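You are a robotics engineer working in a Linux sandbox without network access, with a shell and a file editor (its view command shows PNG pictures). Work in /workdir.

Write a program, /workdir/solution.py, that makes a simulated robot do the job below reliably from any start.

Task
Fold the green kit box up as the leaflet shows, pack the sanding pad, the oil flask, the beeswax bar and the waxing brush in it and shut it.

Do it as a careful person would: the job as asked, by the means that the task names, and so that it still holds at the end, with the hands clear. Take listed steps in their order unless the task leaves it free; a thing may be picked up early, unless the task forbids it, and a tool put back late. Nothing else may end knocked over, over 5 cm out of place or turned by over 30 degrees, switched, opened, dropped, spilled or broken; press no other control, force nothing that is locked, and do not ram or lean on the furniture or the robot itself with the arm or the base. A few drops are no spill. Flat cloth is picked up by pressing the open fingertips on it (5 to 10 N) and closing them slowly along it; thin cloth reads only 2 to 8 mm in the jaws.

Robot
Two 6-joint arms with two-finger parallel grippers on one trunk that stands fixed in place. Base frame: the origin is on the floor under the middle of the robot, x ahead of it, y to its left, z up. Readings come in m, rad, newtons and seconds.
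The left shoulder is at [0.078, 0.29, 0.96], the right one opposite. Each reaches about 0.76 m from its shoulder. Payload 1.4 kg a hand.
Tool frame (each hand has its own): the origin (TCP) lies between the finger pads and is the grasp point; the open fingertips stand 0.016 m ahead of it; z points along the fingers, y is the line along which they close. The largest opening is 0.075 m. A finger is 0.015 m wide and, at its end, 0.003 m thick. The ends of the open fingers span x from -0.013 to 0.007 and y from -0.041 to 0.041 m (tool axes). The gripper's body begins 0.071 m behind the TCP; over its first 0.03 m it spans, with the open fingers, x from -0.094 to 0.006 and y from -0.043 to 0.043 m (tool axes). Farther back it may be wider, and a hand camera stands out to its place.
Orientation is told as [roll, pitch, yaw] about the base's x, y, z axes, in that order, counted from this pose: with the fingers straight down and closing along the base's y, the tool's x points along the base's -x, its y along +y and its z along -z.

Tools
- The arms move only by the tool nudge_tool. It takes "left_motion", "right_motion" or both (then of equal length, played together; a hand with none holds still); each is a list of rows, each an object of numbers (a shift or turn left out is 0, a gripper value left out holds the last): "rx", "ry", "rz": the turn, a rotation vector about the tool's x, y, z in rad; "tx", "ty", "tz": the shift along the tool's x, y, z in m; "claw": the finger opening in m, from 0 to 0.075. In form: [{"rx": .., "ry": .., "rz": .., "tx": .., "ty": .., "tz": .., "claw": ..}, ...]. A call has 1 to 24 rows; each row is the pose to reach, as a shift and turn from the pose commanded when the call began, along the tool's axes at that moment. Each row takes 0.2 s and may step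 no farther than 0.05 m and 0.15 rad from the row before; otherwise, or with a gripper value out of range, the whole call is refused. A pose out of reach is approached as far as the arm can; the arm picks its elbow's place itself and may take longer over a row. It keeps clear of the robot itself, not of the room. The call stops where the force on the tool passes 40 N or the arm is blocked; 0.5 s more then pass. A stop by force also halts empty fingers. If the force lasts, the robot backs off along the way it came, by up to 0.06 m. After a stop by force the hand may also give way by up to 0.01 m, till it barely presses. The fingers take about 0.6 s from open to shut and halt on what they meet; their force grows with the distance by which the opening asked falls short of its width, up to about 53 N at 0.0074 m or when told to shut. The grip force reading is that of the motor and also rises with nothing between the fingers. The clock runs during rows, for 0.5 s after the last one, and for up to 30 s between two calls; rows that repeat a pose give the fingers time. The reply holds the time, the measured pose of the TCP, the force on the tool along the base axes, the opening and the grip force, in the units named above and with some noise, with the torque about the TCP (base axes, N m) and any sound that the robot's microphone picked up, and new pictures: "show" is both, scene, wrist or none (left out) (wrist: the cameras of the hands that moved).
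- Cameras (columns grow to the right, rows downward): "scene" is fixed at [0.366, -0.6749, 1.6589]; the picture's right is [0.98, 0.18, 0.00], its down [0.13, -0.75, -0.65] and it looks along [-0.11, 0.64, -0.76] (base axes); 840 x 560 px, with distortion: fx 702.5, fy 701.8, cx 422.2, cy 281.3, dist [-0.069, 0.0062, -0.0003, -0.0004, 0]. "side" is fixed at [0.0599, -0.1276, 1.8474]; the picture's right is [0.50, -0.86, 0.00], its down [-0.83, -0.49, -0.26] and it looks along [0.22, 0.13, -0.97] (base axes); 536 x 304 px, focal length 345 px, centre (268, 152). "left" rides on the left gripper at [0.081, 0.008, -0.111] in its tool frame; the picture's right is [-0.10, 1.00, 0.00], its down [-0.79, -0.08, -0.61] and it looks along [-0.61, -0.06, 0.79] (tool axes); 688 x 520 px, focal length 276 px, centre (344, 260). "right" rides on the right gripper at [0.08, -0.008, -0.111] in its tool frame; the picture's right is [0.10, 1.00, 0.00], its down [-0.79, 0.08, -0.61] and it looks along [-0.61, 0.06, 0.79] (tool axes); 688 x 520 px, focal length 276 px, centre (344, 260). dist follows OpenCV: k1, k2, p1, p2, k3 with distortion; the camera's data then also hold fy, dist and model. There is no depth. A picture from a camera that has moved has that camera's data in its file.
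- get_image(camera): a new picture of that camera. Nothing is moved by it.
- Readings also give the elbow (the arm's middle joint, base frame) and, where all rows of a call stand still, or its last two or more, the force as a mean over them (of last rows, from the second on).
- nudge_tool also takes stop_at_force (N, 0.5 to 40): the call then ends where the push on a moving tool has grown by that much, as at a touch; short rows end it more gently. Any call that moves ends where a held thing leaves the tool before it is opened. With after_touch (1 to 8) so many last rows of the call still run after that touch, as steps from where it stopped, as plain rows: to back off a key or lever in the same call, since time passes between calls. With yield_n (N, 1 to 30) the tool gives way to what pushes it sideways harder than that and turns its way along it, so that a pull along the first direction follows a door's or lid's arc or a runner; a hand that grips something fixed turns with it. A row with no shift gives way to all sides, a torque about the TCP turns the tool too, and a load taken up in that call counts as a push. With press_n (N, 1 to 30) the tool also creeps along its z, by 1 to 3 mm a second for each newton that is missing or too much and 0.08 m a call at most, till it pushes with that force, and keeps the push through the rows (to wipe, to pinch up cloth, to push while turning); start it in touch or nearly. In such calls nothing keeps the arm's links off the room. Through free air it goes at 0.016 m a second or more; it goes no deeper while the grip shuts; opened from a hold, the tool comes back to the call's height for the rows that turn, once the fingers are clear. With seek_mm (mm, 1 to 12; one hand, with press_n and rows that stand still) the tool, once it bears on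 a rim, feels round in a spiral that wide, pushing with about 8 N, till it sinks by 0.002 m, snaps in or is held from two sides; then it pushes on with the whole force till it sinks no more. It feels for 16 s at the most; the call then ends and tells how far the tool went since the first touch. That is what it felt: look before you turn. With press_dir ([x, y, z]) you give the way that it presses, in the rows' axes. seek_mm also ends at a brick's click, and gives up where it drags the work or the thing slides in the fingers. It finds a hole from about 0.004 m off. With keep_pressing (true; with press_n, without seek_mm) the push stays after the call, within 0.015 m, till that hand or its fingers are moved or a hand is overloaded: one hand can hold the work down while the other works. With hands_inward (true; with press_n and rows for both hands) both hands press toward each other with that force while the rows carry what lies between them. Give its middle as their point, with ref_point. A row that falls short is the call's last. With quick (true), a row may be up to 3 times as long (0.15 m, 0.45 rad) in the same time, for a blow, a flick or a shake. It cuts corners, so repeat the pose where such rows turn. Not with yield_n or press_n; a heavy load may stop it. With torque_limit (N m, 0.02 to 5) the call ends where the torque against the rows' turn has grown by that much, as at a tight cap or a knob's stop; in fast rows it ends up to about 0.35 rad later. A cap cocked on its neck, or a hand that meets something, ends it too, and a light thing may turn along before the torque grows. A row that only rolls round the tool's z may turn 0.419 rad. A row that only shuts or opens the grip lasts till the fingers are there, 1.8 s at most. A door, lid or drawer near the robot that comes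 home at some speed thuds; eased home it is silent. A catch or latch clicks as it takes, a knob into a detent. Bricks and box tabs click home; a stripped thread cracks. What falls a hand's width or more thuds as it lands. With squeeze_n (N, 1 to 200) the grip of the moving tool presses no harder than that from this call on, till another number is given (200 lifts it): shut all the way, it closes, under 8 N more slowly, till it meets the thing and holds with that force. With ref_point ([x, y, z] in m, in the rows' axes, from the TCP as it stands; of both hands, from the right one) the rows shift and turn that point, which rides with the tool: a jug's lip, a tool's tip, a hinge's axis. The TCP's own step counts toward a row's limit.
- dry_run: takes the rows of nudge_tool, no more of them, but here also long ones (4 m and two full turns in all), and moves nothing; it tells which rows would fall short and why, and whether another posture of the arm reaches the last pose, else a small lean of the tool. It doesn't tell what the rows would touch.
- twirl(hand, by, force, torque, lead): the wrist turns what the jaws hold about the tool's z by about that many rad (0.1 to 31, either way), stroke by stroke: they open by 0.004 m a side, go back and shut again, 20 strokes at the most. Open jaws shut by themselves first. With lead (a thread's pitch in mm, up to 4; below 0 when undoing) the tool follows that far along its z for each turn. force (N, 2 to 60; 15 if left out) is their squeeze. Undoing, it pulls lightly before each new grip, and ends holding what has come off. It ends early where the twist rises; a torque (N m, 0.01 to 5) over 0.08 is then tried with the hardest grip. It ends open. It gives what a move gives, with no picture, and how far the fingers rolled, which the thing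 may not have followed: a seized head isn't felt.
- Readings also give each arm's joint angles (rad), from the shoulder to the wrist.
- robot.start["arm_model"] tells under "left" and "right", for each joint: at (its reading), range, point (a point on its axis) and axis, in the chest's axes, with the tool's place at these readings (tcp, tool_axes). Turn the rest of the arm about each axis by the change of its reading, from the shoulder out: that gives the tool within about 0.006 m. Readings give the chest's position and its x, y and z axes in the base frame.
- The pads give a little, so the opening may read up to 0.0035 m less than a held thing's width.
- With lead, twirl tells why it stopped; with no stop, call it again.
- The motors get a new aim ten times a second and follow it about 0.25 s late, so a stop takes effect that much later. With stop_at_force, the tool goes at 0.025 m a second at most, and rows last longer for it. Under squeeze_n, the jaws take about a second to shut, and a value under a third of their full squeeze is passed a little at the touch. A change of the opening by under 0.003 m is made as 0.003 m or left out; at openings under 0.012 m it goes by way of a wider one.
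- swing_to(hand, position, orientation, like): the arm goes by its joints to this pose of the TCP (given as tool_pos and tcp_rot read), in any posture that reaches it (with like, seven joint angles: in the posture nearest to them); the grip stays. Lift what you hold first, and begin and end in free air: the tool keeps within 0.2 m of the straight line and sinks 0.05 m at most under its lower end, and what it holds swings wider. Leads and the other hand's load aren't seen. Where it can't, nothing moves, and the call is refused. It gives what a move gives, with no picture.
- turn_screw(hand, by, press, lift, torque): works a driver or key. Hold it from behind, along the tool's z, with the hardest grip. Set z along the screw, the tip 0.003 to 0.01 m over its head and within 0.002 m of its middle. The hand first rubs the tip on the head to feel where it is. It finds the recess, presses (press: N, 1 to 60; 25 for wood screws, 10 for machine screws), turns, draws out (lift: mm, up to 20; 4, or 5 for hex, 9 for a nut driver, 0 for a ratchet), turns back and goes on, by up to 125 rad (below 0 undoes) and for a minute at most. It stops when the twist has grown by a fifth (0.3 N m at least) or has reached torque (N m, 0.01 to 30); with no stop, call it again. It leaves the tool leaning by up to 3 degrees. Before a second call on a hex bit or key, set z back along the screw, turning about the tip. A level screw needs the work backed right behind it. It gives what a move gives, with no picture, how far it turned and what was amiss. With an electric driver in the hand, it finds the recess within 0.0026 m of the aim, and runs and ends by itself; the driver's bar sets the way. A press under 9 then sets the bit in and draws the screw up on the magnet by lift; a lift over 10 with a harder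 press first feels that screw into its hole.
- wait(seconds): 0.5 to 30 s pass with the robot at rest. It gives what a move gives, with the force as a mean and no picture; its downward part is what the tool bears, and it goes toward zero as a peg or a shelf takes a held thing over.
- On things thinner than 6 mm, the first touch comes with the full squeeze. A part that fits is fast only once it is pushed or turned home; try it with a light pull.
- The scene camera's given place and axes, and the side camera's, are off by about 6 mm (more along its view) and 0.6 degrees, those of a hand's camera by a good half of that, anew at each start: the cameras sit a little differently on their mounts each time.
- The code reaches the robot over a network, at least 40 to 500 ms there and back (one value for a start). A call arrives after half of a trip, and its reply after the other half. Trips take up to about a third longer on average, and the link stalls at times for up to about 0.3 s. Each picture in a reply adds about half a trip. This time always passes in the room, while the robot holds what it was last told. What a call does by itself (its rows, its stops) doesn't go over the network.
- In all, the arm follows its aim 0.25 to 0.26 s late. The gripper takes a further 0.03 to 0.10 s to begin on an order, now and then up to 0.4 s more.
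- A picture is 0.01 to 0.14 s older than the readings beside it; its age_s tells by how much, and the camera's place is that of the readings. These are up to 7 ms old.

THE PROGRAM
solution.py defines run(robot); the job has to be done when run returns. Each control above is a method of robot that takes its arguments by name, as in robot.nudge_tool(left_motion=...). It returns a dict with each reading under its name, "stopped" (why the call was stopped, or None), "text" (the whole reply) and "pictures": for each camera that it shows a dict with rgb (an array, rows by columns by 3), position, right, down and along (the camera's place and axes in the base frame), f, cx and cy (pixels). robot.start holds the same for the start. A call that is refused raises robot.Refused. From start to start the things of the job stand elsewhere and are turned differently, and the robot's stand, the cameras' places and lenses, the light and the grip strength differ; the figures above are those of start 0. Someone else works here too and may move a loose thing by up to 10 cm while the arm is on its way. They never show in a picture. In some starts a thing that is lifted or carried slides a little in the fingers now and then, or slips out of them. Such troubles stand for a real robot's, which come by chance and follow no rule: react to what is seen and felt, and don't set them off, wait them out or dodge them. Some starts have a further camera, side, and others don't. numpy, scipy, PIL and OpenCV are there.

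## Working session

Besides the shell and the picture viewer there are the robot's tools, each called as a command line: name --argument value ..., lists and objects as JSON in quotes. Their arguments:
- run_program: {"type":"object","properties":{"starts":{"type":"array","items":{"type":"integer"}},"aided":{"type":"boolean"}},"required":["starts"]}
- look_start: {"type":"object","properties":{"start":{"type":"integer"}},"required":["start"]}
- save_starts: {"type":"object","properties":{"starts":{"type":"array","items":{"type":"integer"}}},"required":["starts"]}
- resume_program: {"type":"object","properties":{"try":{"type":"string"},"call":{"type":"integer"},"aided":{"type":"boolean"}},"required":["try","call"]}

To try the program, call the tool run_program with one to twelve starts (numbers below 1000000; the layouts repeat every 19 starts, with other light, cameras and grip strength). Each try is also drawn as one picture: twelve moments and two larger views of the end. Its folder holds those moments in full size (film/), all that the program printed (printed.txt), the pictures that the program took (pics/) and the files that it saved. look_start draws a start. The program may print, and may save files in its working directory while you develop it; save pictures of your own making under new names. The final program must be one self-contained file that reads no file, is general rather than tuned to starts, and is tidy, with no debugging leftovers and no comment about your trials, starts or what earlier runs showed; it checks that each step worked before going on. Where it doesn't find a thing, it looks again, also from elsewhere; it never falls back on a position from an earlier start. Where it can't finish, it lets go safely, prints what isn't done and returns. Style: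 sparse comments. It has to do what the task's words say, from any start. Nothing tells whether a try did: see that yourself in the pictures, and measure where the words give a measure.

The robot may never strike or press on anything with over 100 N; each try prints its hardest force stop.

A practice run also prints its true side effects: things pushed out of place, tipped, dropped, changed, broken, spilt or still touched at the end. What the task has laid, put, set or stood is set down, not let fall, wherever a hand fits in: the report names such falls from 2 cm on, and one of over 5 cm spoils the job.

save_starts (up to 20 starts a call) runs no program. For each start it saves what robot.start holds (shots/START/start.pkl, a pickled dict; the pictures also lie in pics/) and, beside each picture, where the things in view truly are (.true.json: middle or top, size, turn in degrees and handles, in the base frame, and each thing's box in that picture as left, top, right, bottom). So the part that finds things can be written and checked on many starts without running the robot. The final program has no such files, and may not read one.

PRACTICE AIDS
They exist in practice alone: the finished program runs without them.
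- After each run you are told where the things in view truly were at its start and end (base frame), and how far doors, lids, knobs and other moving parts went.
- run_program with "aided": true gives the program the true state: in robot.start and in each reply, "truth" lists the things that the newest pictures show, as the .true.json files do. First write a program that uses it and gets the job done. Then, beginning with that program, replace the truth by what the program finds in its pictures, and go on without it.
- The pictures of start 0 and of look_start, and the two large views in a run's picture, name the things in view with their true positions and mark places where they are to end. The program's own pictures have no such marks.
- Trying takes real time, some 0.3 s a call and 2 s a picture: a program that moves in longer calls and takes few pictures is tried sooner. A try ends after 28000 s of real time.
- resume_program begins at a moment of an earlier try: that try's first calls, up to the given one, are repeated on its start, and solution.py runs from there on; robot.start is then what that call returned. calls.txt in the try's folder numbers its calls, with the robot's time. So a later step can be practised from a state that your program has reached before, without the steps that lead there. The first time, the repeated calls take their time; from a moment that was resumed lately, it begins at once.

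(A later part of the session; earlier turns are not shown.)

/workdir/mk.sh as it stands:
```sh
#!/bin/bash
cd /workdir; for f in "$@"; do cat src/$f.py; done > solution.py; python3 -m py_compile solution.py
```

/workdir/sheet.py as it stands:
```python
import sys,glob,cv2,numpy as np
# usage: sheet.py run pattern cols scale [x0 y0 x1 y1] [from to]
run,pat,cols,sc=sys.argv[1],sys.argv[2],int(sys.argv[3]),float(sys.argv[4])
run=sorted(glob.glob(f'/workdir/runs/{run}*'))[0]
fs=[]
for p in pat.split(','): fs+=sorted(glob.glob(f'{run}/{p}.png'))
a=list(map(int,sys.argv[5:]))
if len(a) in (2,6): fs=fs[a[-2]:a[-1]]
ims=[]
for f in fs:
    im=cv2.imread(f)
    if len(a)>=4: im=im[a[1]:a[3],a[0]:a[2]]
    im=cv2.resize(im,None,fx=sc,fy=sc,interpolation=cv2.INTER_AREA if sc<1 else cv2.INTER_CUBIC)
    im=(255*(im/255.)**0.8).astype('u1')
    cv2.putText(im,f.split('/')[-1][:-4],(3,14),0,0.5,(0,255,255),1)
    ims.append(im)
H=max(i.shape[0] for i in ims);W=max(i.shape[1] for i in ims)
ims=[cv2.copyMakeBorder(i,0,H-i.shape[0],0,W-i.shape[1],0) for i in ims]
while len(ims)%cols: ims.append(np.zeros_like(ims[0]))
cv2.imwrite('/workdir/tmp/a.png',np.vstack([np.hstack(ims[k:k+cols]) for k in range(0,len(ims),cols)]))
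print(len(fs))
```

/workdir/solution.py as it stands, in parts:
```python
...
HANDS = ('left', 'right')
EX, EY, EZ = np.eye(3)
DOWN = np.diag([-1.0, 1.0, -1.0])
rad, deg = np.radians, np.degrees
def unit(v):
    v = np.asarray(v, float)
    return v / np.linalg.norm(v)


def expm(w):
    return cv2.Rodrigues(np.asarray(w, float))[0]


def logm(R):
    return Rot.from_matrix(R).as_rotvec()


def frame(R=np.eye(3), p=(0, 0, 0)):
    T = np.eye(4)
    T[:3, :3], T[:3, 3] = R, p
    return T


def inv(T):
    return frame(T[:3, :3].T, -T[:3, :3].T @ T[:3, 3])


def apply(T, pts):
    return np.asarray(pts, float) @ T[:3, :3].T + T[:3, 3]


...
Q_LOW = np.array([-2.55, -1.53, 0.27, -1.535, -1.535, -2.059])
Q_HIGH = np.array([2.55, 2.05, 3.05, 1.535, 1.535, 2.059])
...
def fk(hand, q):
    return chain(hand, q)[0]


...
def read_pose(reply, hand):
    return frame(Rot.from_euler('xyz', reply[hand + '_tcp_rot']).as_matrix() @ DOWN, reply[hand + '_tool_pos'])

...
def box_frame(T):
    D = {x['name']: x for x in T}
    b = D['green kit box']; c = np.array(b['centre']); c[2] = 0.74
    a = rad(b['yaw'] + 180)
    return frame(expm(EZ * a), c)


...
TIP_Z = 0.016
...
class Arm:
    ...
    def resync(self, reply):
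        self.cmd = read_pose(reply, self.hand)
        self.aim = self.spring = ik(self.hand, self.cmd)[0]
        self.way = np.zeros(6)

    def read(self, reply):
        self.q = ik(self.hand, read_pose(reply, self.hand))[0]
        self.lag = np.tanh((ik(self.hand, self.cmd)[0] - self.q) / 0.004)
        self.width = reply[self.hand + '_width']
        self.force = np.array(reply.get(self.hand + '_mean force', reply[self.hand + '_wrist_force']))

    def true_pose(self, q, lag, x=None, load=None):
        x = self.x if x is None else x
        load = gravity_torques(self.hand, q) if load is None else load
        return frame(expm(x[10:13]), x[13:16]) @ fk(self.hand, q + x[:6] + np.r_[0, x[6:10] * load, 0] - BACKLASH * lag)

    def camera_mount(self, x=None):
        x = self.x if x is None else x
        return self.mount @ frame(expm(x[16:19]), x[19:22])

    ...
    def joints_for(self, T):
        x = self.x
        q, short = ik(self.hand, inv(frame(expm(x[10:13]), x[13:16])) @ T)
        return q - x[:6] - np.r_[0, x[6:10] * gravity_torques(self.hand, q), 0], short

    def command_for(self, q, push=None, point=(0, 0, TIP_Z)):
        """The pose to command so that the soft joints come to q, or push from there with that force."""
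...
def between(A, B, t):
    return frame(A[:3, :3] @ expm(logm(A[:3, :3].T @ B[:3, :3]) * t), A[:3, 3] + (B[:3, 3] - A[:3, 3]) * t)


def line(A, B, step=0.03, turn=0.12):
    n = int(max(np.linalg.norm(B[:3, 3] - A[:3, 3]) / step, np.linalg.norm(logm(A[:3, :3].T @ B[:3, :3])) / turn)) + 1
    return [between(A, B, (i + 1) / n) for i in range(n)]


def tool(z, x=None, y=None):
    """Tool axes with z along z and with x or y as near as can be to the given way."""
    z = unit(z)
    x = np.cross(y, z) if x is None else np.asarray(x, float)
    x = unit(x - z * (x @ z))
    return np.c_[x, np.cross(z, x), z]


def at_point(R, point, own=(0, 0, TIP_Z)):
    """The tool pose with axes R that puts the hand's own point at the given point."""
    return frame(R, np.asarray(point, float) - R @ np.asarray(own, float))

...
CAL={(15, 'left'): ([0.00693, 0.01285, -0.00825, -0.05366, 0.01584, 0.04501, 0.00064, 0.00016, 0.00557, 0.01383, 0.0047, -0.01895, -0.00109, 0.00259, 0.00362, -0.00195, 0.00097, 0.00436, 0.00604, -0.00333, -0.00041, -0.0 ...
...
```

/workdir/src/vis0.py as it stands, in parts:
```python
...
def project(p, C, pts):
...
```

View /workdir/tmp/a.png

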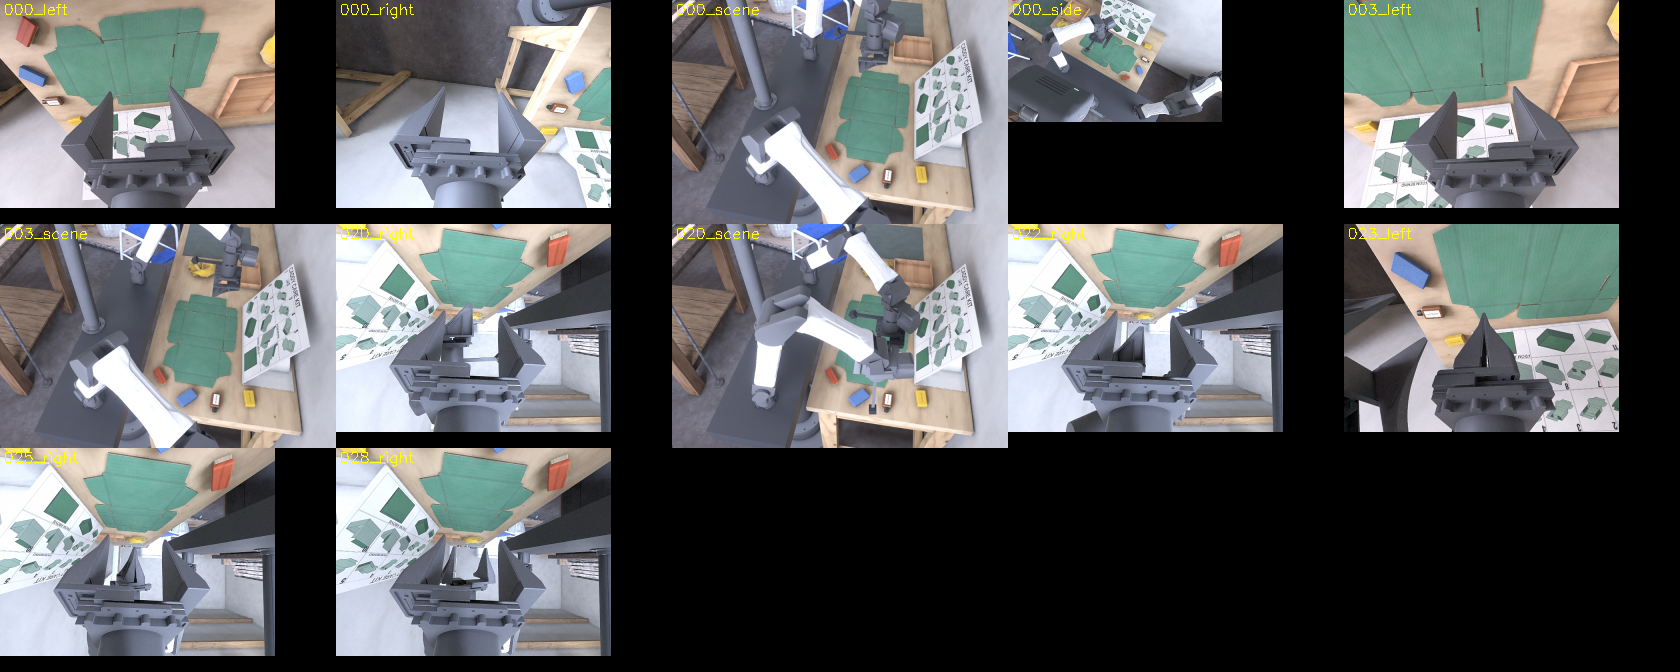

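```bash
cd /workdir; cat > src/rig2.py <<'E'

import pickle, base64, zlib
np.set_printoptions(precision=1, suppress=True, linewidth=170)
NAMES = {'left side': 'fs', 'right side': 'ns', 'left front ear': 'ffe', 'right front ear': 'nfe', 'left back ear': 'fbe', 'right back ear': 'nbe', 'front wall': 'fw', 'wall top': 'wt',
         'inner wall': 'iw', 'back wall': 'bw', 'lid': 'lid', 'left lid wing': 'fwing', 'right lid wing': 'nwing', 'lid flap': 'flap'}
class Rig:
    def __init__(self, robot, state=None):
        self.robot, self.last = robot, robot.start
        self.log = []; self.ang = {}; self.calls = 0
        if state: self.arms, self.ang, self.calls, self.B = pickle.loads(zlib.decompress(base64.b64decode(state)))
        else: self.arms = {h: Arm(h, robot.start) for h in HANDS}
        self.update(robot.start)

    def mark(self, name):
        open(f'ck_{name}_{self.calls}.txt', 'w').write(base64.b64encode(zlib.compress(pickle.dumps((self.arms, self.ang, self.calls, self.B)))).decode())
        print('MARK', name, self.calls, self.last['time'])

    def update(self, r):
        for x in r.get('truth') or []:
            if 'now' in x: self.ang[NAMES[x['name'][14:]]] = x['now']
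            if x['name'] == 'green kit box': self.box = x; self.B = box_frame(r['truth'])

    def send(self, paths, claws=None, hold=0, **kw):
        n = max(len(p) for p in paths.values())
        cmds = {}; jaws = {}
        for h, path in paths.items():
            a = self.arms[h]; cmds[h] = []
            for T in (list(path) + [path[-1]] * (n + hold))[:n + hold]:
                T, *F = T if isinstance(T, tuple) else (T, None)
                q, short = a.joints_for(T)
                if short > -0.002 or (q < Q_LOW).any() or (q > Q_HIGH).any(): raise RuntimeError(f'LIMIT {h} {deg(q)} {short}')
                cmds[h].append(a.command_for(q, *F))
            c = (claws or {}).get(h)
            jaws[h] = [None] * (n + hold) if c is None else list(c) + [None] * (n + hold) if np.ndim(c) else [c] + [None] * (n + hold)
        steps = []; prev = {h: self.arms[h].cmd for h in paths}
        for i in range(n + hold):
            m = max(len(line(prev[h], cmds[h][i], 0.048, 0.145)) for h in paths)
            steps += [{h: (between(prev[h], cmds[h][i], (j + 1) / m), jaws[h][i]) for h in paths} for j in range(m)]
            prev = {h: cmds[h][i] for h in paths}
        for k in range(0, len(steps), 24):
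            args = {}
            for h in paths:
                a = self.arms[h]; rows = []
                for st in steps[k:k + 24]:
                    D = inv(a.cmd) @ st[h][0]
                    rows.append(dict(zip(('tx', 'ty', 'tz', 'rx', 'ry', 'rz'), map(float, np.r_[D[:3, 3], logm(D[:3, :3])]))))
                    if st[h][1] is not None: rows[-1]['claw'] = a.claw = float(st[h][1])
                args[h + '_motion'] = rows
                a.cmd = st[h][0]
            self.last = self.robot.nudge_tool(**args, **kw); self.calls += 1
            if self.last['stopped']:
                print('STOP', self.last['stopped'][:90])
                for h in paths: self.arms[h].resync(self.last)
            for a in self.arms.values(): a.read(self.last)
            self.update(self.last)
            extra = [l for l in self.last['text'].split('\n') if not l.startswith(('left_', 'right_', 'time', 'chest')) and l.strip() and 'stopped' not in l]
            if any(w in ' '.join(extra) for w in ('sound', 'heard', 'click', 'thud')): print(extra)
            if self.last['stopped']: return False
        return True

    def go(self, h, T, claw=None, step=0.03, **kw):
        return self.send({h: line(self.arms[h].goal, T, step)}, {h: claw}, **kw)

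    def joint_go(self, h, T, claw=None):
        a = self.arms[h]; q0, q1 = a.aim, a.joints_for(T)[0]
        m = int(np.abs(q1 - q0).max() / 0.1) + 1
        return self.send({h: [a.true_pose(q0 + (q1 - q0) * (i + 1) / m, np.zeros(6)) for i in range(m)]}, {h: claw})

    def snap(self, *cams):
        for c in cams:
            r = self.robot.get_image(camera=c); p = r['pictures'][c]
            if c in HANDS: a = self.arms[c]; p['C'] = a.pose @ a.camera_mount()
            self.update(r)
            self.log.append(dict(cam=c, p=p, truth=r.get('truth'), ang=dict(self.ang), B=self.B, poses={h: a.pose for h, a in self.arms.items()}, widths={h: a.width for h, a in self.arms.items()}))

    def save(self):
        pickle.dump(self.log, open('log.pkl', 'wb'))

    def angles(self):
        b = self.box
        return ' '.join(f'{k}={v:.0f}' for k, v in self.ang.items() if abs(v) > 1.5) + f" | {b['centre'][0]} {b['centre'][1]} {b['yaw']:.0f}" + (f" tilt {b['tilt']}" if b['tilt'] else '')

    def tip(self, h, s=0):
        a = self.arms[h]
        return apply(inv(self.B) @ a.pose, [0, s * a.width / 2, TIP_Z]) * 1000

    def rep(self, tag, h, s=0):
        a = self.arms[h]
        print(tag, self.tip(h, s), self.tip(h, -s) if s else '', 'F', a.force @ self.B[:3, :3], 'grip', self.last[h + '_grip_force'], self.angles())

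def rpy(r, p, y): return Rot.from_euler('xyz', rad([r, p, y])).as_matrix() @ DOWN
def rot(axis, a): return expm(np.asarray(axis, float) * rad(a))
def up(T, d): return frame(T[:3, :3], T[:3, 3] + d * EZ)
def run(robot):
    g = Rig(robot, STATE)
    try: play(g)
    except RuntimeError as e: print(e)
    g.save()
STATE = None
E
cat > src/e4.py <<'E'

def drag(g, h, R, B2):
    a = g.arms[h]; B = g.B; own = (0.005, 0, TIP_Z)
    g.joint_go(h, B @ at_point(R, [0, 0.0, 0.06]), 0.075)
    g.go(h, B @ at_point(R, [0, 0.0, 0.01]))
    T = at_point(R, [0, 0, 0.003])
    g.send({h: [B @ T, (B @ T, -3 * EZ)]}, hold=1)
    grip = inv(B) @ a.pose
    G = B2
    for it in range(3):
        g.send({h: [(b @ T, -3 * EZ) for b in line(B, G, 0.012, 0.05)]}, hold=1); g.rep('dragged', h, 1)
        now = a.pose @ inv(grip); B = G
        yaw = logm(B2[:3, :3] @ now[:3, :3].T)[2]
        G = frame(expm(EZ * yaw) @ G[:3, :3], G[:3, 3] + np.r_[(B2 - now)[:2, 3], 0])
    g.send({h: [g.B @ T, up(g.B @ T, 0.01), up(g.B @ T, 0.04)]}); g.rep('left it', h, 1)

def jlift(g, h, Y, lean, sq, down, tops, gap=0.005, out=1):
    a = g.arms[h]; B = g.B; w = 0.075
    RR = lambda al: rot(EY, -out * al) @ rot(EX, -lean) @ tool(-EZ, x=EY)
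    s = out * (1 if RR(0)[0, 1] > 0 else -1); tx = 0.005 if lean > 3 else -0.003
    R = RR(-2.3); X = out * (0.1446 + gap)
    O = (tx, s * w / 2, TIP_Z)
    g.go(h, B @ at_point(R, [X, Y, 0.03], O), w)
    g.go(h, B @ at_point(R, [X, Y, 0.008], O), hold=1)
    T = B @ at_point(R, [X, Y, 0.0], O); mid = (tx, -s * 0.025, TIP_Z)
    g.send({h: [T, (T, -0.4 * down * EZ), (T, -down * EZ, mid)]}, hold=1); g.rep(f'J lean {lean} sq {sq} down {down}', h, s)
    g.send({h: [(T, -down * EZ, mid)]}, {h: 0.0}, hold=6, squeeze_n=sq); g.rep(' squeeze', h, s)
    pin = apply(inv(B) @ a.pose, (tx, -s * a.width / 2, TIP_Z)); pin[2] = 0.003; d = a.width - 0.052
    def at(th):
        ex, ez = d + 0.053 * np.cos(rad(th)), 0.053 * np.sin(rad(th))
        own = (tx, -s * np.hypot(ex, ez) / 2, TIP_Z)
        return (B @ at_point(RR(deg(np.arctan2(ez, ex)) - 2.3), pin, own), -down * EZ, own)
    last = 0; key = 'fs' if out > 0 else 'ns'
    for t in tops:
        g.send({h: [at(u) for u in np.linspace(last, t, int((t - last) / 4) + 2)[1:]]}); g.rep(f' th {t}', h, s); last = t
        if g.ang[key] < 3: break
    g.send({h: [at(last)]}, {h: 0.075}, hold=2)
    T = at(last)[0]
    g.send({h: [T, up(T, 0.015), up(T, 0.035)]}); print(' up', g.angles())

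def play(g):
    for h in HANDS: g.arms[h].x, g.arms[h].mount = map(np.array, CAL[15, h])
    L, Rr = g.arms['left'], g.arms['right']
    # pictures of the left hand
    g.go('left', frame(rpy(0, 0, 0), [0.36, 0.12, 0.88]), claw=0.0)
    z = unit([0, 1, -0.1])
    g.joint_go('right', frame(tool(z, x=EZ), [0.33, -0.16, 0.98]), 0.075)
    g.go('right', frame(tool(z, x=EZ), [0.33, -0.05, 0.98]), hold=1); g.snap('right')
    g.go('left', frame(rpy(0, 0, -90), [0.33, 0.12, 0.88]), claw=0.075, hold=1); g.snap('right')
    g.go('left', frame(rpy(0, 0, -90), [0.33, 0.12, 0.88]), claw=0.0, hold=3); g.snap('right')
    g.go('left', frame(rpy(0, 0, 0), [0.36, 0.12, 0.80]), hold=1); g.snap('right')
    g.go('left', frame(rpy(0, 0, 0), [0.36, 0.15, 0.88]))
    g.joint_go('right', frame(rpy(0, 0, 0), [0.3, -0.3, 0.95]))
    drag(g, 'left', tool(-EZ, x=EY), frame(np.eye(3), [0.38, 0.13, 0.74]))
    g.mark('dragged')
    for lean, sq, down in ((0, 6, 12), (0, 10, 16), (0, 14, 20), (20, 6, 12), (20, 10, 16), (20, 14, 20)):
        jlift(g, 'left', 0.045, lean, sq, down, (9, 19))
    g.mark('tried')
E
./mk.sh kin vis0 arm rig2 caldata e4
cat > tmp/fake.py <<'E'
# offline dry run: ideal robot, checks limits and syntax
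import sys,pickle,json,glob,os
os.chdir('/workdir/tmp'); sys.path.insert(0,'/workdir')
import solution as S, numpy as np
from scipy.spatial.transform import Rotation as Rot
class Fake:
    def __init__(s,n):
        s.start=pickle.load(open(f'/workdir/shots/{n}/start.pkl','rb'))
        s.start['truth']=json.load(open(f'/workdir/shots/{n}/pics/000_scene.true.json'))['things']
        s.r=dict(s.start); s.T={h:S.read_pose(s.start,h) for h in S.HANDS}
        if S.STATE:
            arms,ang,calls,B=pickle.loads(S.zlib.decompress(S.base64.b64decode(S.STATE)))
            s.T={h:arms[h].cmd for h in S.HANDS}; s.put(B)
    def put(s,B):
        s.r['truth'][0].update(centre=list(B[:3,3].round(3)),yaw=np.degrees(np.arctan2(B[1,0],B[0,0]))+180)
    def nudge_tool(s,**k):
        for h in S.HANDS:
            if h+'_motion' in k:
                r=k[h+'_motion'][-1]
                s.T[h]=s.T[h]@S.frame(S.expm([r['rx'],r['ry'],r['rz']]),[r['tx'],r['ty'],r['tz']])
                T=S.fk(h,G.arms[h].aim)
                s.r[h+'_tool_pos']=T[:3,3]; s.r[h+'_tcp_rot']=Rot.from_matrix(T[:3,:3]@S.DOWN.T).as_euler('xyz')
                for r in k[h+'_motion']:
                    if 'claw' in r: s.r[h+'_width']=r['claw'] if r['claw']>0 or 'squeeze_n' not in k else 0.069
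        s.r['time']+=0.5+0.2*max(len(k.get(h+'_motion',[])) for h in S.HANDS)
        return dict(s.r)
    def get_image(s,camera): return s.r
    def wait(s,seconds): return s.r
f=Fake(int(sys.argv[1])); G=S.Rig(f,S.STATE)
if hasattr(S,'drag'):
    d=S.drag
    def drag(g,h,R,B2): d(g,h,R,B2); f.put(B2); g.update(f.r)
    S.drag=drag
S.play(G)
E
python3 tmp/fake.py 15 | tail -8
```

```text
Traceback (most recent call last):
  File "/workdir/tmp/fake.py", line 34, in <module>
    S.play(G)
    ~~~~~~^^^
  File "/workdir/solution.py", line 410, in play
    g.go('right', frame(tool(z, x=EZ), [0.33, -0.05, 0.98]), hold=1); g.snap('right')
    ~~~~^^^^^^^^^^^^^^^^^^^^^^^^^^^^^^^^^^^^^^^^^^^^^^^^^^^^^^^^^^^^
  File "/workdir/solution.py", line 323, in go
    return self.send({h: line(self.arms[h].goal, T, step)}, {h: claw}, **kw)
           ~~~~~~~~~^^^^^^^^^^^^^^^^^^^^^^^^^^^^^^^^^^^^^^^^^^^^^^^^^^^^^^^^
  File "/workdir/solution.py", line 292, in send
    if short > -0.002 or (q < Q_LOW).any() or (q > Q_HIGH).any(): raise RuntimeError(f'LIMIT {h} {deg(q)} {short}')
                                                                  ^^^^^^^^^^^^^^^^^^^^^^^^^^^^^^^^^^^^^^^^^^^^^^^^^
RuntimeError: LIMIT right [  5.6  14.8 144.6 -20.4 -81.6 134.8] -0.30260487077060844
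```

```bash
cd /workdir; cat > tmp/t.py <<'E'
import pickle
exec(open('src/kin.py').read()+open('src/vis0.py').read()+open('src/arm.py').read())
d=pickle.load(open('shots/15/start.pkl','rb')); a=Arm('right',d); p=d['pictures']['right']
rng=np.random.default_rng(0); best=[]
tg=np.array([0.36,0.12,0.93])
for i in range(20000):
    q=rng.uniform(Q_LOW+.1,Q_HIGH-.1); q[0]=rng.uniform(0,1.2); T=fk('right',q); C=T@a.mount
    uv,z=project(p,C,tg)
    v=tg-C[:3,3]; r=np.linalg.norm(v)
    cost=abs(uv[0]-344)/200+abs(uv[1]-100)/50+abs(r-.24)/.04+(1-v[1]/r)*20+(T[2,3]<.84)*9+(z<.05)*9+(T[1,3]>0.0)*9
    best.append((cost,q))
from scipy.optimize import minimize
def f(q):
    T=fk('right',q); C=T@a.mount; uv,z=project(p,C,tg); v=tg-C[:3,3]; r=np.linalg.norm(v)
    return ((uv[0]-344)/200)**2+((uv[1]-90)/50)**2+((r-.25)/.04)**2+(1-v[1]/r)*100+(max(0,.86-T[2,3])*100)**2
q=minimize(f,min(best,key=lambda b:b[0])[1],bounds=list(zip(Q_LOW+.1,Q_HIGH-.1))).x
print(q.round(3).tolist(),f(q),fk('right',q).round(2))
E
python3 tmp/t.py
```

```text
[0.395, 0.125, 2.286, -0.567, -1.162, -0.139] 5.014145612337784e-12 [[-0.11 -0.99  0.    0.36]
 [-0.11  0.01  0.99 -0.01]
 [-0.99  0.11 -0.11  1.  ]
 [ 0.    0.    0.    1.  ]]
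```

```bash
cd /workdir; python3 - <<'E'
s=open('src/e4.py').read()
s=s.replace("""    z = unit([0, 1, -0.1])
    g.joint_go('right', frame(tool(z, x=EZ), [0.33, -0.16, 0.98]), 0.075)
    g.go('right', frame(tool(z, x=EZ), [0.33, -0.05, 0.98]), hold=1); g.snap('right')
""","""    T = fk('right', np.array([0.395, 0.125, 2.286, -0.567, -1.162, -0.139]))
    g.joint_go('right', frame(T[:3, :3], T[:3, 3] - 0.1 * EY), 0.075)
    g.go('right', T, hold=1); g.snap('right')
""").replace("""    g.go('left', frame(rpy(0, 0, 0), [0.36, 0.15, 0.88]))
""","""    g.go('left', frame(rpy(0, 0, 0), [0.36, 0.15, 0.88])); g.go('right', frame(T[:3, :3], T[:3, 3] - 0.1 * EY))
""").replace("rpy(0, 0, -90), [0.33, 0.12, 0.88]","rpy(0, 0, -90), [0.36, 0.17, 0.88]")
open('src/e4.py','w').write(s)
E
./mk.sh kin vis0 arm rig2 caldata e4; python3 tmp/fake.py 15 | tail -4
```

```text
MARK dragged 16 32.4
J lean 0 sq 6 down 12 [149.5  46.5   0.5] [74.5 46.7  3.4] F [-0.1  0.9  0.5] grip 0.1  | 0.38 0.13 180
 squeeze [146.5  46.5   0.6] [77.5 46.7  3.3] F [-0.1  0.9  0.5] grip 0.1  | 0.38 0.13 180
 th 9 [147.5  48.3   9. ] [78.7 48.1  3.5] F [-0.1  0.9  0.5] grip 0.1  | 0.38 0.13 180
Traceback (most recent call last):
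  File "/workdir/tmp/fake.py", line 34, in <module>
    S.play(G)
    ~~~~~~^^^
  File "/workdir/solution.py", line 419, in play
    jlift(g, 'left', 0.045, lean, sq, down, (9, 19))
    ~~~~~^^^^^^^^^^^^^^^^^^^^^^^^^^^^^^^^^^^^^^^^^^^
  File "/workdir/solution.py", line 398, in jlift
    if g.ang[key] < 3: break
       ~~~~~^^^^^
KeyError: 'fs'
```

```bash
cd /workdir; sed -i 's/self.log = \[\]; self.ang = {};/self.log = []; self.ang = dict.fromkeys(NAMES.values(), 0.0);/' src/rig2.py; ./mk.sh kin vis0 arm rig2 caldata e4; python3 tmp/fake.py 15 | tail -4
```

```text
 squeeze [146.5  38.6   2.3] [77.5 38.8  5. ] F [-0.1  0.9  0.5] grip 0.1  | 0.38 0.13 180
 th 9 [147.2  40.1  10.6] [78.4 39.8  5.2] F [-0.1  0.9  0.5] grip 0.1  | 0.38 0.13 180
 up  | 0.38 0.13 180
MARK tried 58 83.59999999999995
```

run_program --starts '[15]' --aided true

```text
start 15: the program crashed; ended at 39 s after 20 calls; force stops 0; side effects: none; picture: runs/010_start15/film.png
truly, at the start (base frame, m): green kit box middle [0.437, 0.067, 0.741], turned 166.0 degrees; sanding pad middle [0.413, -0.312, 0.749], turned 79.0 degrees; green kit box inside top [0.437, 0.066, 0.743], turned 166.0 degrees; oil flask middle [0.683, -0.333, 0.749], turned 162.0 degrees; beeswax bar middle [0.541, -0.334, 0.749], turned 72.0 degrees; waxing brush middle [0.314, -0.339, 0.749], turned -85.0 degrees; green kit box right back ear middle [0.298, -0.001, 0.741], turned to 0.0 degrees (shut 90.0, open 0.0); green kit box right lid wing middle [0.285, -0.1, 0.741], turned to 0.0 degrees (shut 90.0, open 0.0); green kit box right side middle [0.322, 0.096, 0.741], turned to 0.0 degrees (shut 90.0, open 0.0); green kit box lid flap middle [0.368, -0.211, 0.741], turned to 0.0 degrees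 (shut 90.0, open 0.0); green kit box back wall middle [0.413, -0.031, 0.741], turned to -0.0 degrees (shut 90.0, open 0.0); green kit box lid middle [0.39, -0.123, 0.741], turned to -0.0 degrees (shut 90.0, open 0.0); green kit box right front ear middle [0.347, 0.193, 0.741], turned to -0.0 degrees (shut 90.0, open 0.0); green kit box left lid wing middle [0.493, -0.152, 0.741], turned to 0.0 degrees (shut 90.0, open 0.0); green kit box left back ear middle [0.527, -0.058, 0.741], turned to 0.0 degrees (shut 90.0, open 0.0); green kit box front wall middle [0.461, 0.165, 0.741], turned to -0.0 degrees (shut 90.0, open 0.0)
truly, at the end (base frame, m): green kit box middle [0.405, 0.103, 0.741], turned 170.0 degrees; sanding pad middle [0.413, -0.312, 0.749], turned 79.0 degrees; green kit box inside top [0.405, 0.101, 0.743], turned 170.0 degrees; oil flask middle [0.683, -0.333, 0.749], turned 162.0 degrees; beeswax bar middle [0.541, -0.334, 0.749], turned 72.0 degrees; waxing brush middle [0.314, -0.339, 0.749], turned -85.0 degrees; green kit box front wall middle [0.423, 0.202, 0.741], turned to -0.0 degrees (shut 90.0, open 0.0); green kit box back wall middle [0.387, 0.004, 0.742], turned to 0.0 degrees (shut 90.0, open 0.0); green kit box right side middle [0.289, 0.124, 0.742], turned to 0.1 degrees (shut 90.0, open 0.0); green kit box left side middle [0.521, 0.082, 0.742], turned to 0.0 degrees (shut 90.0, open 0.0); green kit box wall top middle [0.429, 0.232, 0.741], turned to 0.0 degrees (shut 90.0, open 0.0); green kit box right front ear middle [0.307, 0.223, 0.742], turned to 0.0 degrees (shut 90.0, open 0.0); green kit box left front ear middle [0.539, 0.18, 0.742], turned to 0.0 degrees (shut 90.0, open 0.0); green kit box right back ear middle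 [0.271, 0.026, 0.742], turned to 0.0 degrees (shut 90.0, open 0.0); green kit box left back ear middle [0.503, -0.017, 0.742], turned to 0.0 degrees (shut 90.0, open 0.0); green kit box inner wall middle [0.434, 0.261, 0.742], turned to 0.0 degrees (shut 90.0, open 0.0)
truly, parts that move: green kit box right back ear turns from 90 (shut) to 0 (open) degrees: 0 at the start, 0 to 0 on the way, 0 at the end; green kit box right lid wing turns from 90 (shut) to 0 (open) degrees: 0 at the start, 0 to 0 on the way, 0 at the end; green kit box right side turns from 90 (shut) to 0 (open) degrees: 0 at the start, 0 to 0.1 on the way, 0.1 at the end; green kit box lid flap turns from 90 (shut) to 0 (open) degrees: 0 at the start, 0 to 0 on the way, 0 at the end; green kit box back wall turns from 90 (shut) to 0 (open) degrees: -0 at the start, -0 to -0 on the way, 0 at the end; green kit box lid turns from 90 (shut) to 0 (open) degrees: -0 at the start, -0 to -0 on the way, -0 at the end; green kit box right front ear turns from 90 (shut) to 0 (open) degrees: -0 at the start, -0 to -0 on the way, 0 at the end; green kit box left lid wing turns from 90 (shut) to 0 (open) degrees: 0 at the start, 0 to 0 on the way, 0 at the end
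dragged [12.5 25.6  5.3] [-60.9  12.    3. ] F [ 5.5 -2.9  1. ] grip 0.1  | 0.41 0.097 169
dragged [ 7.1 28.2  5.2] [-66.4  14.8   2.9] F [ 6.3 -3.4  1.2] grip 0.0  | 0.403 0.104 170
dragged [ 6.4 28.5  5.3] [-67.2  15.    3. ] F [ 1.2 -1.5  2.5] grip 0.0  | 0.403 0.104 170
left it [36.   1.3 42.2] [-38.8   1.3  42.2] F [ 6.2 -1.  -2.9] grip 0.0  | 0.405 0.103 170
Traceback (most recent call last):
  File "solution.py", line 357, in run
    try: play(g)
         ~~~~^^^
  File "solution.py", line 417, in play
    g.mark('dragged')
    ~~~~~~^^^^^^^^^^^
  File "solution.py", line 276, in mark
    open(f'ck_{name}_{self.calls}.txt', 'w').write(base64.b64encode(zlib.compress(pickle.dumps((self.arms, self.ang, self.calls, self.B)))).decode())
                                                                                  ~~~~~~~~~~~~^^^^^^^^^^^^^^^^^^^^^^^^^^^^^^^^^^^^^^^^^^^
_pickle.PicklingError: Can't pickle <class '<run_path>.Arm'>: import of module '<run_path>' failed
```

```bash
cd /workdir; ls runs/010_start15/pics/*png; python3 sheet.py 010 'pics/0[0-9][1-9]*right,pics/0[1-9]0*right' 2 1.2
```

```text
runs/010_start15/pics/000_left.png
runs/010_start15/pics/000_right.png
runs/010_start15/pics/000_scene.png
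runs/010_start15/pics/000_side.png
runs/010_start15/pics/005_right.png
runs/010_start15/pics/008_right.png
runs/010_start15/pics/010_right.png
runs/010_start15/pics/013_right.png
4
```

View /workdir/tmp/a.png

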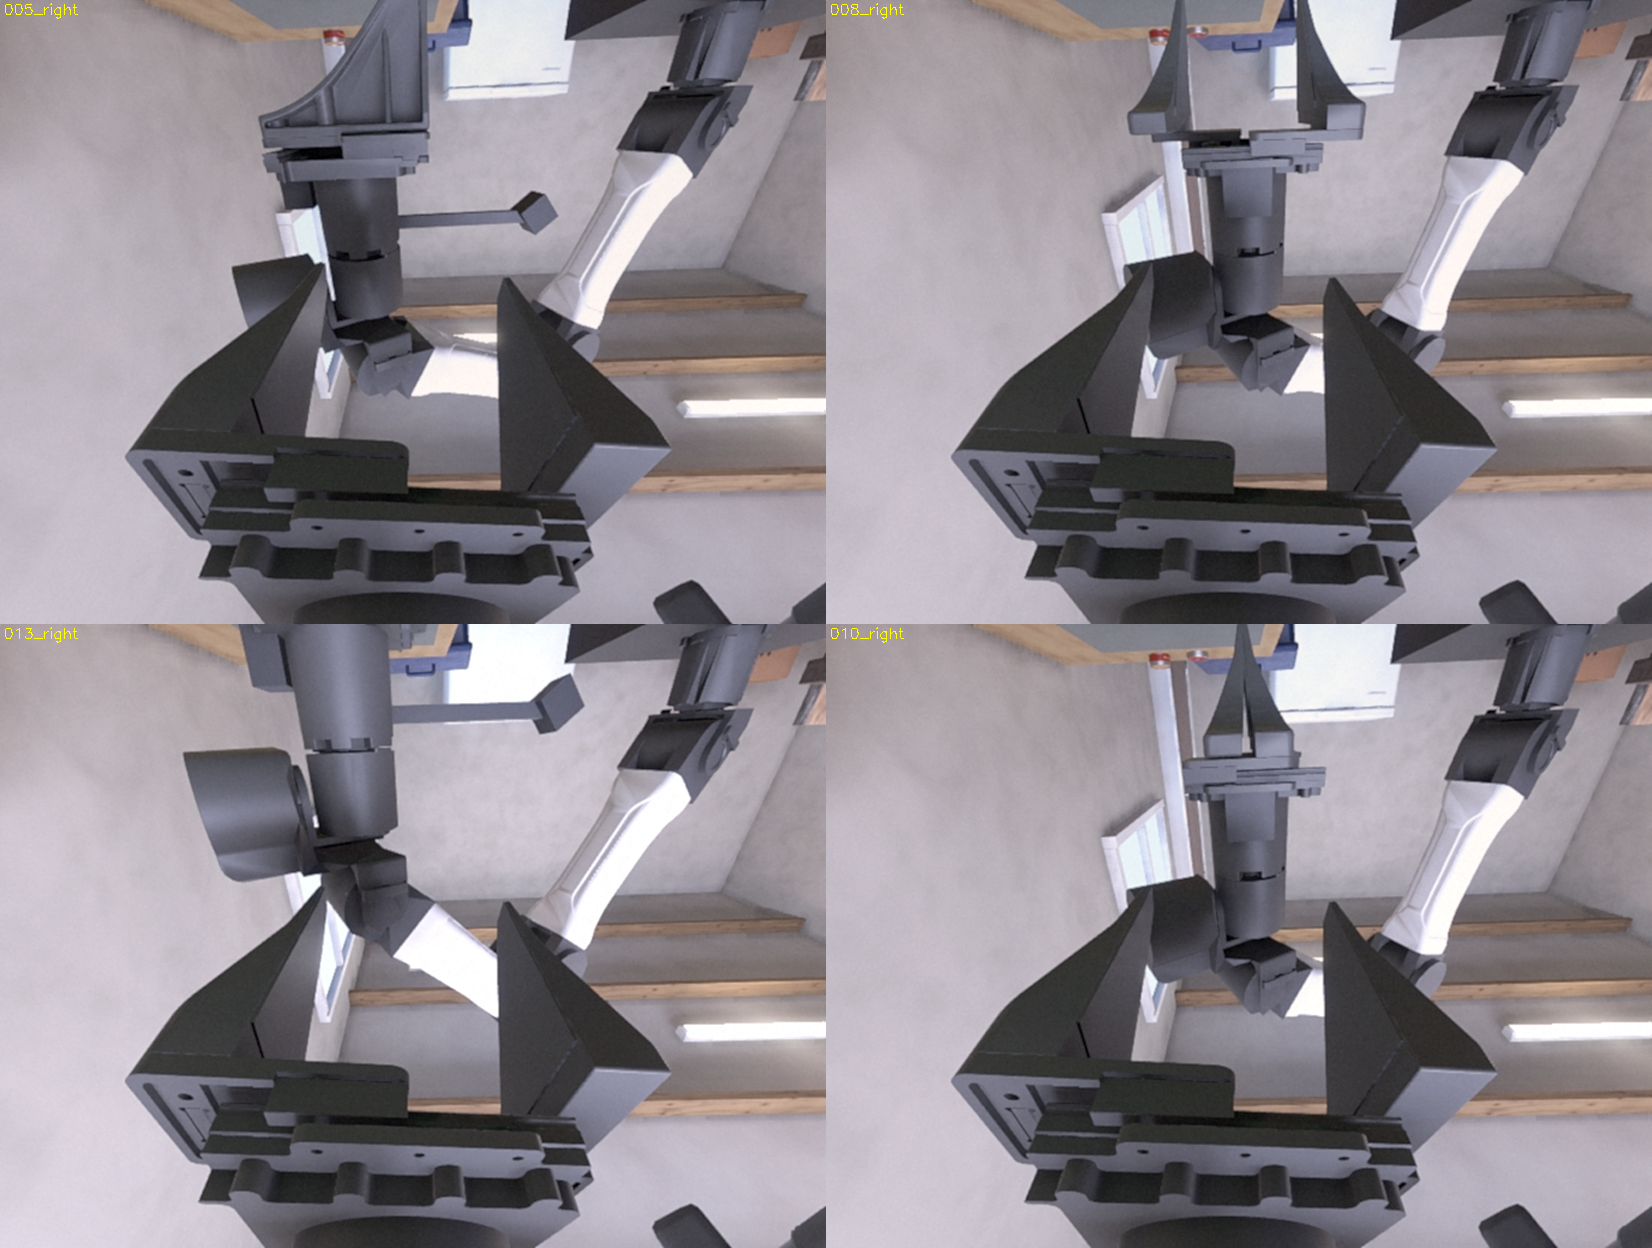

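```bash
cd /workdir; python3 - <<'E'
s=open('src/rig2.py').read()
s=s.replace("""        if state: self.arms, self.ang, self.calls, self.B = pickle.loads(zlib.decompress(base64.b64decode(state)))
        else: self.arms = {h: Arm(h, robot.start) for h in HANDS}
""","""        if state:
            arms, self.ang, self.calls, self.B = pickle.loads(zlib.decompress(base64.b64decode(state)))
            self.arms = {h: Arm.__new__(Arm) for h in HANDS}
            for h in HANDS: self.arms[h].__dict__.update(arms[h])
        else: self.arms = {h: Arm(h, robot.start) for h in HANDS}
""").replace("pickle.dumps((self.arms,","pickle.dumps(({h: a.__dict__ for h, a in self.arms.items()},")
open('src/rig2.py','w').write(s)
s=open('tmp/fake.py').read().replace("arms[h].cmd for","arms[h]['cmd'] for"); open('tmp/fake.py','w').write(s)
s=open('src/e4.py').read()
s=s.replace("[0.36, 0.12, 0.88]","[0.36, 0.11, 0.92]").replace("[0.36, 0.17, 0.88]","[0.36, 0.15, 0.92]")
s=s.replace("    g.go('left', frame(rpy(0, 0, 0), [0.36, 0.12, 0.80]), hold=1); g.snap('right')\n","")
s=s.replace("""    drag(g, 'left', tool(-EZ, x=EY), frame(np.eye(3), [0.38, 0.13, 0.74]))
""","""    g.joint_go('left', g.B @ at_point(tool(-EZ, x=EY), [-0.11, 0.0, 0.06]), 0.075)
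""").replace("jlift(g, 'left', 0.045, lean, sq, down, (9, 19))","jlift(g, 'left', 0.0, lean, sq, down, (9, 19), out=-1)")
open('src/e4.py','w').write(s)
E
./mk.sh kin vis0 arm rig2 caldata e4; python3 tmp/fake.py 15 | tail -4
```

```text
 squeeze [-145.8   -4.     2.1] [-76.9  -3.9   5. ] F [-0.3  0.8  0.5] grip 0.1  | 0.437 0.067 166
 th 9 [-145.9   -5.1   10.4] [-77.1  -5.3   5.1] F [-0.3  0.8  0.5] grip 0.1  | 0.437 0.067 166
 up  | 0.437 0.067 166
MARK tried 51 73.49999999999999
```

run_program --starts '[15]' --aided true

```text
start 15: the program ran to its end; ended at 130 s after 60 calls; force stops 0; side effects: none; picture: runs/011_start15/film.png
truly, at the start (base frame, m): green kit box middle [0.437, 0.067, 0.741], turned 166.0 degrees; sanding pad middle [0.413, -0.312, 0.749], turned 79.0 degrees; green kit box inside top [0.437, 0.066, 0.743], turned 166.0 degrees; oil flask middle [0.683, -0.333, 0.749], turned 162.0 degrees; beeswax bar middle [0.541, -0.334, 0.749], turned 72.0 degrees; waxing brush middle [0.314, -0.339, 0.749], turned -85.0 degrees; green kit box right back ear middle [0.298, -0.001, 0.741], turned to 0.0 degrees (shut 90.0, open 0.0); green kit box right lid wing middle [0.285, -0.1, 0.741], turned to 0.0 degrees (shut 90.0, open 0.0); green kit box right side middle [0.322, 0.096, 0.741], turned to 0.0 degrees (shut 90.0, open 0.0); green kit box lid flap middle [0.368, -0.211, 0.741], turned to 0.0 degrees (shut 90.0, open 0.0); green kit box back wall middle [0.413, -0.031, 0.741], turned to -0.0 degrees (shut 90.0, open 0.0); green kit box lid middle [0.39, -0.123, 0.741], turned to -0.0 degrees (shut 90.0, open 0.0); green kit box right front ear middle [0.347, 0.193, 0.741], turned to -0.0 degrees (shut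 90.0, open 0.0); green kit box left lid wing middle [0.493, -0.152, 0.741], turned to 0.0 degrees (shut 90.0, open 0.0); green kit box left back ear middle [0.527, -0.058, 0.741], turned to 0.0 degrees (shut 90.0, open 0.0); green kit box front wall middle [0.461, 0.165, 0.741], turned to -0.0 degrees (shut 90.0, open 0.0)
truly, at the end (base frame, m): green kit box middle [0.415, 0.073, 0.741], turned 167.0 degrees; sanding pad middle [0.413, -0.312, 0.749], turned 79.0 degrees; green kit box inside top [0.414, 0.071, 0.743], turned 167.0 degrees; oil flask middle [0.683, -0.333, 0.749], turned 162.0 degrees; beeswax bar middle [0.541, -0.334, 0.749], turned 72.0 degrees; waxing brush middle [0.314, -0.339, 0.749], turned -85.0 degrees; green kit box right side middle [0.3, 0.1, 0.744], turned to 6.1 degrees (shut 90.0, open 0.0); green kit box right back ear middle [0.277, 0.003, 0.744], turned to 0.2 degrees (shut 90.0, open 0.0); green kit box right front ear middle [0.323, 0.197, 0.744], turned to -0.0 degrees (shut 90.0, open 0.0); green kit box back wall middle [0.392, -0.025, 0.742], turned to 0.1 degrees (shut 90.0, open 0.0); green kit box front wall middle [0.438, 0.171, 0.742], turned to 0.1 degrees (shut 90.0, open 0.0); green kit box wall top middle [0.445, 0.2, 0.742], turned to -0.0 degrees (shut 90.0, open 0.0); green kit box inner wall middle [0.451, 0.229, 0.742], turned to 0.0 degrees (shut 90.0, open 0.0); green kit box right lid wing middle [0.265, -0.097, 0.742], turned to 0.1 degrees (shut 90.0, open 0.0); green kit box lid middle [0.37, -0.118, 0.742], turned to -0.1 degrees (shut 90.0, open 0.0); green kit box lid flap middle [0.349, -0.207, 0.742], turned to 0.0 degrees (shut 90.0, open 0.0)
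truly, parts that move: green kit box right back ear turns from 90 (shut) to 0 (open) degrees: 0 at the start, 0 to 0.2 on the way, 0.2 at the end; green kit box right lid wing turns from 90 (shut) to 0 (open) degrees: 0 at the start, 0 to 0.1 on the way, 0.1 at the end; green kit box right side turns from 90 (shut) to 0 (open) degrees: 0 at the start, 0 to 22.9 on the way, 6.1 at the end; green kit box lid flap turns from 90 (shut) to 0 (open) degrees: 0 at the start, 0 to 0 on the way, 0 at the end; green kit box back wall turns from 90 (shut) to 0 (open) degrees: -0 at the start, -0 to 0.1 on the way, 0.1 at the end; green kit box lid turns from 90 (shut) to 0 (open) degrees: -0 at the start, -0.1 to -0 on the way, -0.1 at the end; green kit box right front ear turns from 90 (shut) to 0 (open) degrees: -0 at the start, -0 to -0 on the way, -0 at the end; green kit box left lid wing turns from 90 (shut) to 0 (open) degrees: 0 at the start, 0 to 0 on the way, 0 at the end
9  | 0.435 0.068 166
 th 9 [-145.6    3.4    7. ] [-82.8   3.4   1.8] F [-5.7  0.5 12.8] grip 6.0 ns=8 | 0.435 0.068 166
 th 19 [-130.2    4.    13. ] [-82.3   3.7   2.2] F [-4.4 -0.4 12.7] grip 0.1  | 0.432 0.068 166
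 up  | 0.431 0.069 166
J lean 0 sq 10 down 16 [-154.5    2.5   -0.4] [-79.5   2.2   1.7] F [-0.6  1.8 19.4] grip 0.1  | 0.431 0.069 166
 squeeze [-146.4    5.1   -0.3] [-80.1   3.7   1.7] F [-1.3  1.  19.3] grip 8.9  | 0.428 0.07 167
 th 9 [-145.7    5.2    7. ] [-79.8   3.9   1.8] F [-3.  -0.2 15.6] grip 7.5 ns=9 | 0.428 0.07 167
 th 19 [-142.8    5.6   15.9] [-81.6   4.4   2.1] F [-4.5 -0.2 16.1] grip 6.6 ns=19 | 0.428 0.069 167
 up ns=3 | 0.428 0.07 167
J lean 0 sq 14 down 20 [-155.     3.    -0.7] [-80.2   2.9   1.2] F [-0.2  0.8 22.9] grip 0.4 ns=3 | 0.428 0.07 167
 squeeze [-147.1    3.4   -0.7] [-81.5   3.1   1.3] F [-0.4  0.7 23.3] grip 9.6 ns=3 | 0.425 0.07 167
 th 9 [-146.     3.6    6.4] [-81.1   3.4   1.6] F [-4.3 -0.7 19.3] grip 15.7 ns=10 | 0.425 0.07 167
 th 19 [-143.6    3.2   15.6] [-80.6   2.9   1.8] F [-3.6  0.6 19.5] grip 12.6 ns=19 | 0.425 0.07 167
 up ns=4 | 0.425 0.07 167
J lean 20 sq 6 down 12 [-153.6   -2.     1.7] [-79.2  -2.    3.7] F [-1.6  0.4 15.4] grip 0.0 ns=4 | 0.425 0.07 167
 squeeze [-144.9   -2.9    1.9] [-80.1  -2.8   3.9] F [-1.6  0.4 16.3] grip 9.5 ns=3 | 0.422 0.071 167
 th 9 [-144.5   -2.8    9.4] [-80.1  -2.7   4. ] F [-4.5  0.3 12.4] grip 8.0 ns=12 | 0.422 0.071 167
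 th 19 [-141.9   -3.2   18.7] [-79.6  -3.3   4.4] F [-5.1 -0.6 12.5] grip 4.2 ns=21 | 0.422 0.071 167
 up ns=4 | 0.422 0.071 167
J lean 20 sq 10 down 16 [-154.8   -2.7    1.8] [-80.   -2.7   4. ] F [ 2.   0.4 19. ] grip 0.0 ns=4 | 0.422 0.071 167
 squeeze [-145.2   -3.     1.8] [-81.2  -3.    3.8] F [ 0.9  0.8 20.2] grip 7.8 ns=4 | 0.418 0.072 167
 th 9 [-143.9   -3.8    9.4] [-80.4  -3.7   3.9] F [-1.4  0.9 15.6] grip 5.6 ns=13 | 0.418 0.072 167
 th 19 [-141.    -3.5   17.9] [-81.9  -3.6   3.9] F [-5.6 -0.4 16.5] grip 6.6 ns=23 | 0.418 0.072 167
 up ns=5 | 0.418 0.072 167
J lean 20 sq 14 down 20 [-154.8   -2.9    0.6] [-80.1  -3.1   2.3] F [-0.5  2.7 26. ] grip 0.0 ns=5 | 0.418 0.072 167
 squeeze [-148.3   -2.9    0.7] [-82.2  -2.9   2.2] F [-1.1  1.7 25.2] grip 14.3 ns=5 | 0.415 0.073 167
 th 9 [-145.5   -3.6    8.5] [-80.   -3.5   3.4] F [-5.2 -0.5 21.1] grip 12.0 ns=13 | 0.415 0.073 167
 th 19 [-142.    -4.2   17.3] [-79.5  -4.2   3.7] F [-4.2 -0.1 20.4] grip 11.2 ns=23 | 0.415 0.073 167
 up ns=6 | 0.415 0.073 167
MARK tried 57 129.9
```

```bash
cd /workdir; sed -i 's/            self.update(r)$/            self.update(r); self.calls += 1/' src/rig2.py; cat > tmp/hand.py <<'E'
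import pickle
exec(open('src/kin.py').read()+open('src/vis0.py').read())
L=pickle.load(open('runs/011_start15/log.pkl','rb'))
tiles=[]
k=0.0005
for e,plane in zip(L,(('y',0.0),('x',0.0),('x',0.0))):
    T=e['poses']['left']; p=e['p']; C=p['C']
    print((inv(T)@C)[:3,3].round(3))
    us=np.arange(-0.13,0.11,k) if plane[0]=='y' else np.arange(-0.09,0.09,k); zs=np.arange(-0.29,0.04,k)
    U,Z=np.meshgrid(us,zs)
    P=np.stack([U,0*U+plane[1],Z],-1) if plane[0]=='y' else np.stack([0*U+plane[1],U,Z],-1)
    uv,_=project(p,C,apply(T,P))
    im=cv2.remap(p['rgb'],uv[...,0].astype('f4'),uv[...,1].astype('f4'),cv2.INTER_CUBIC)
    im=(255*(im/255.)**.6).astype('u1')
    for u in np.arange(-0.12,0.11,0.02):
        for z in np.arange(-0.28,0.04,0.02): cv2.circle(im,(int(round((u-us[0])/k)),int(round((z-zs[0])/k))),1,(255,0,0) if abs(u)>1e-6 and abs(z)>1e-6 else (0,255,0),-1)
    tiles.append(im)
cv2.imwrite('tmp/a.png',cv2.resize(np.hstack(tiles)[...,::-1],None,fx=1.5,fy=1.5))
E
python3 tmp/hand.py
```

```text
[ 0.003 -0.237 -0.016]
[-0.276  0.001 -0.016]
[-0.275  0.003 -0.016]
```

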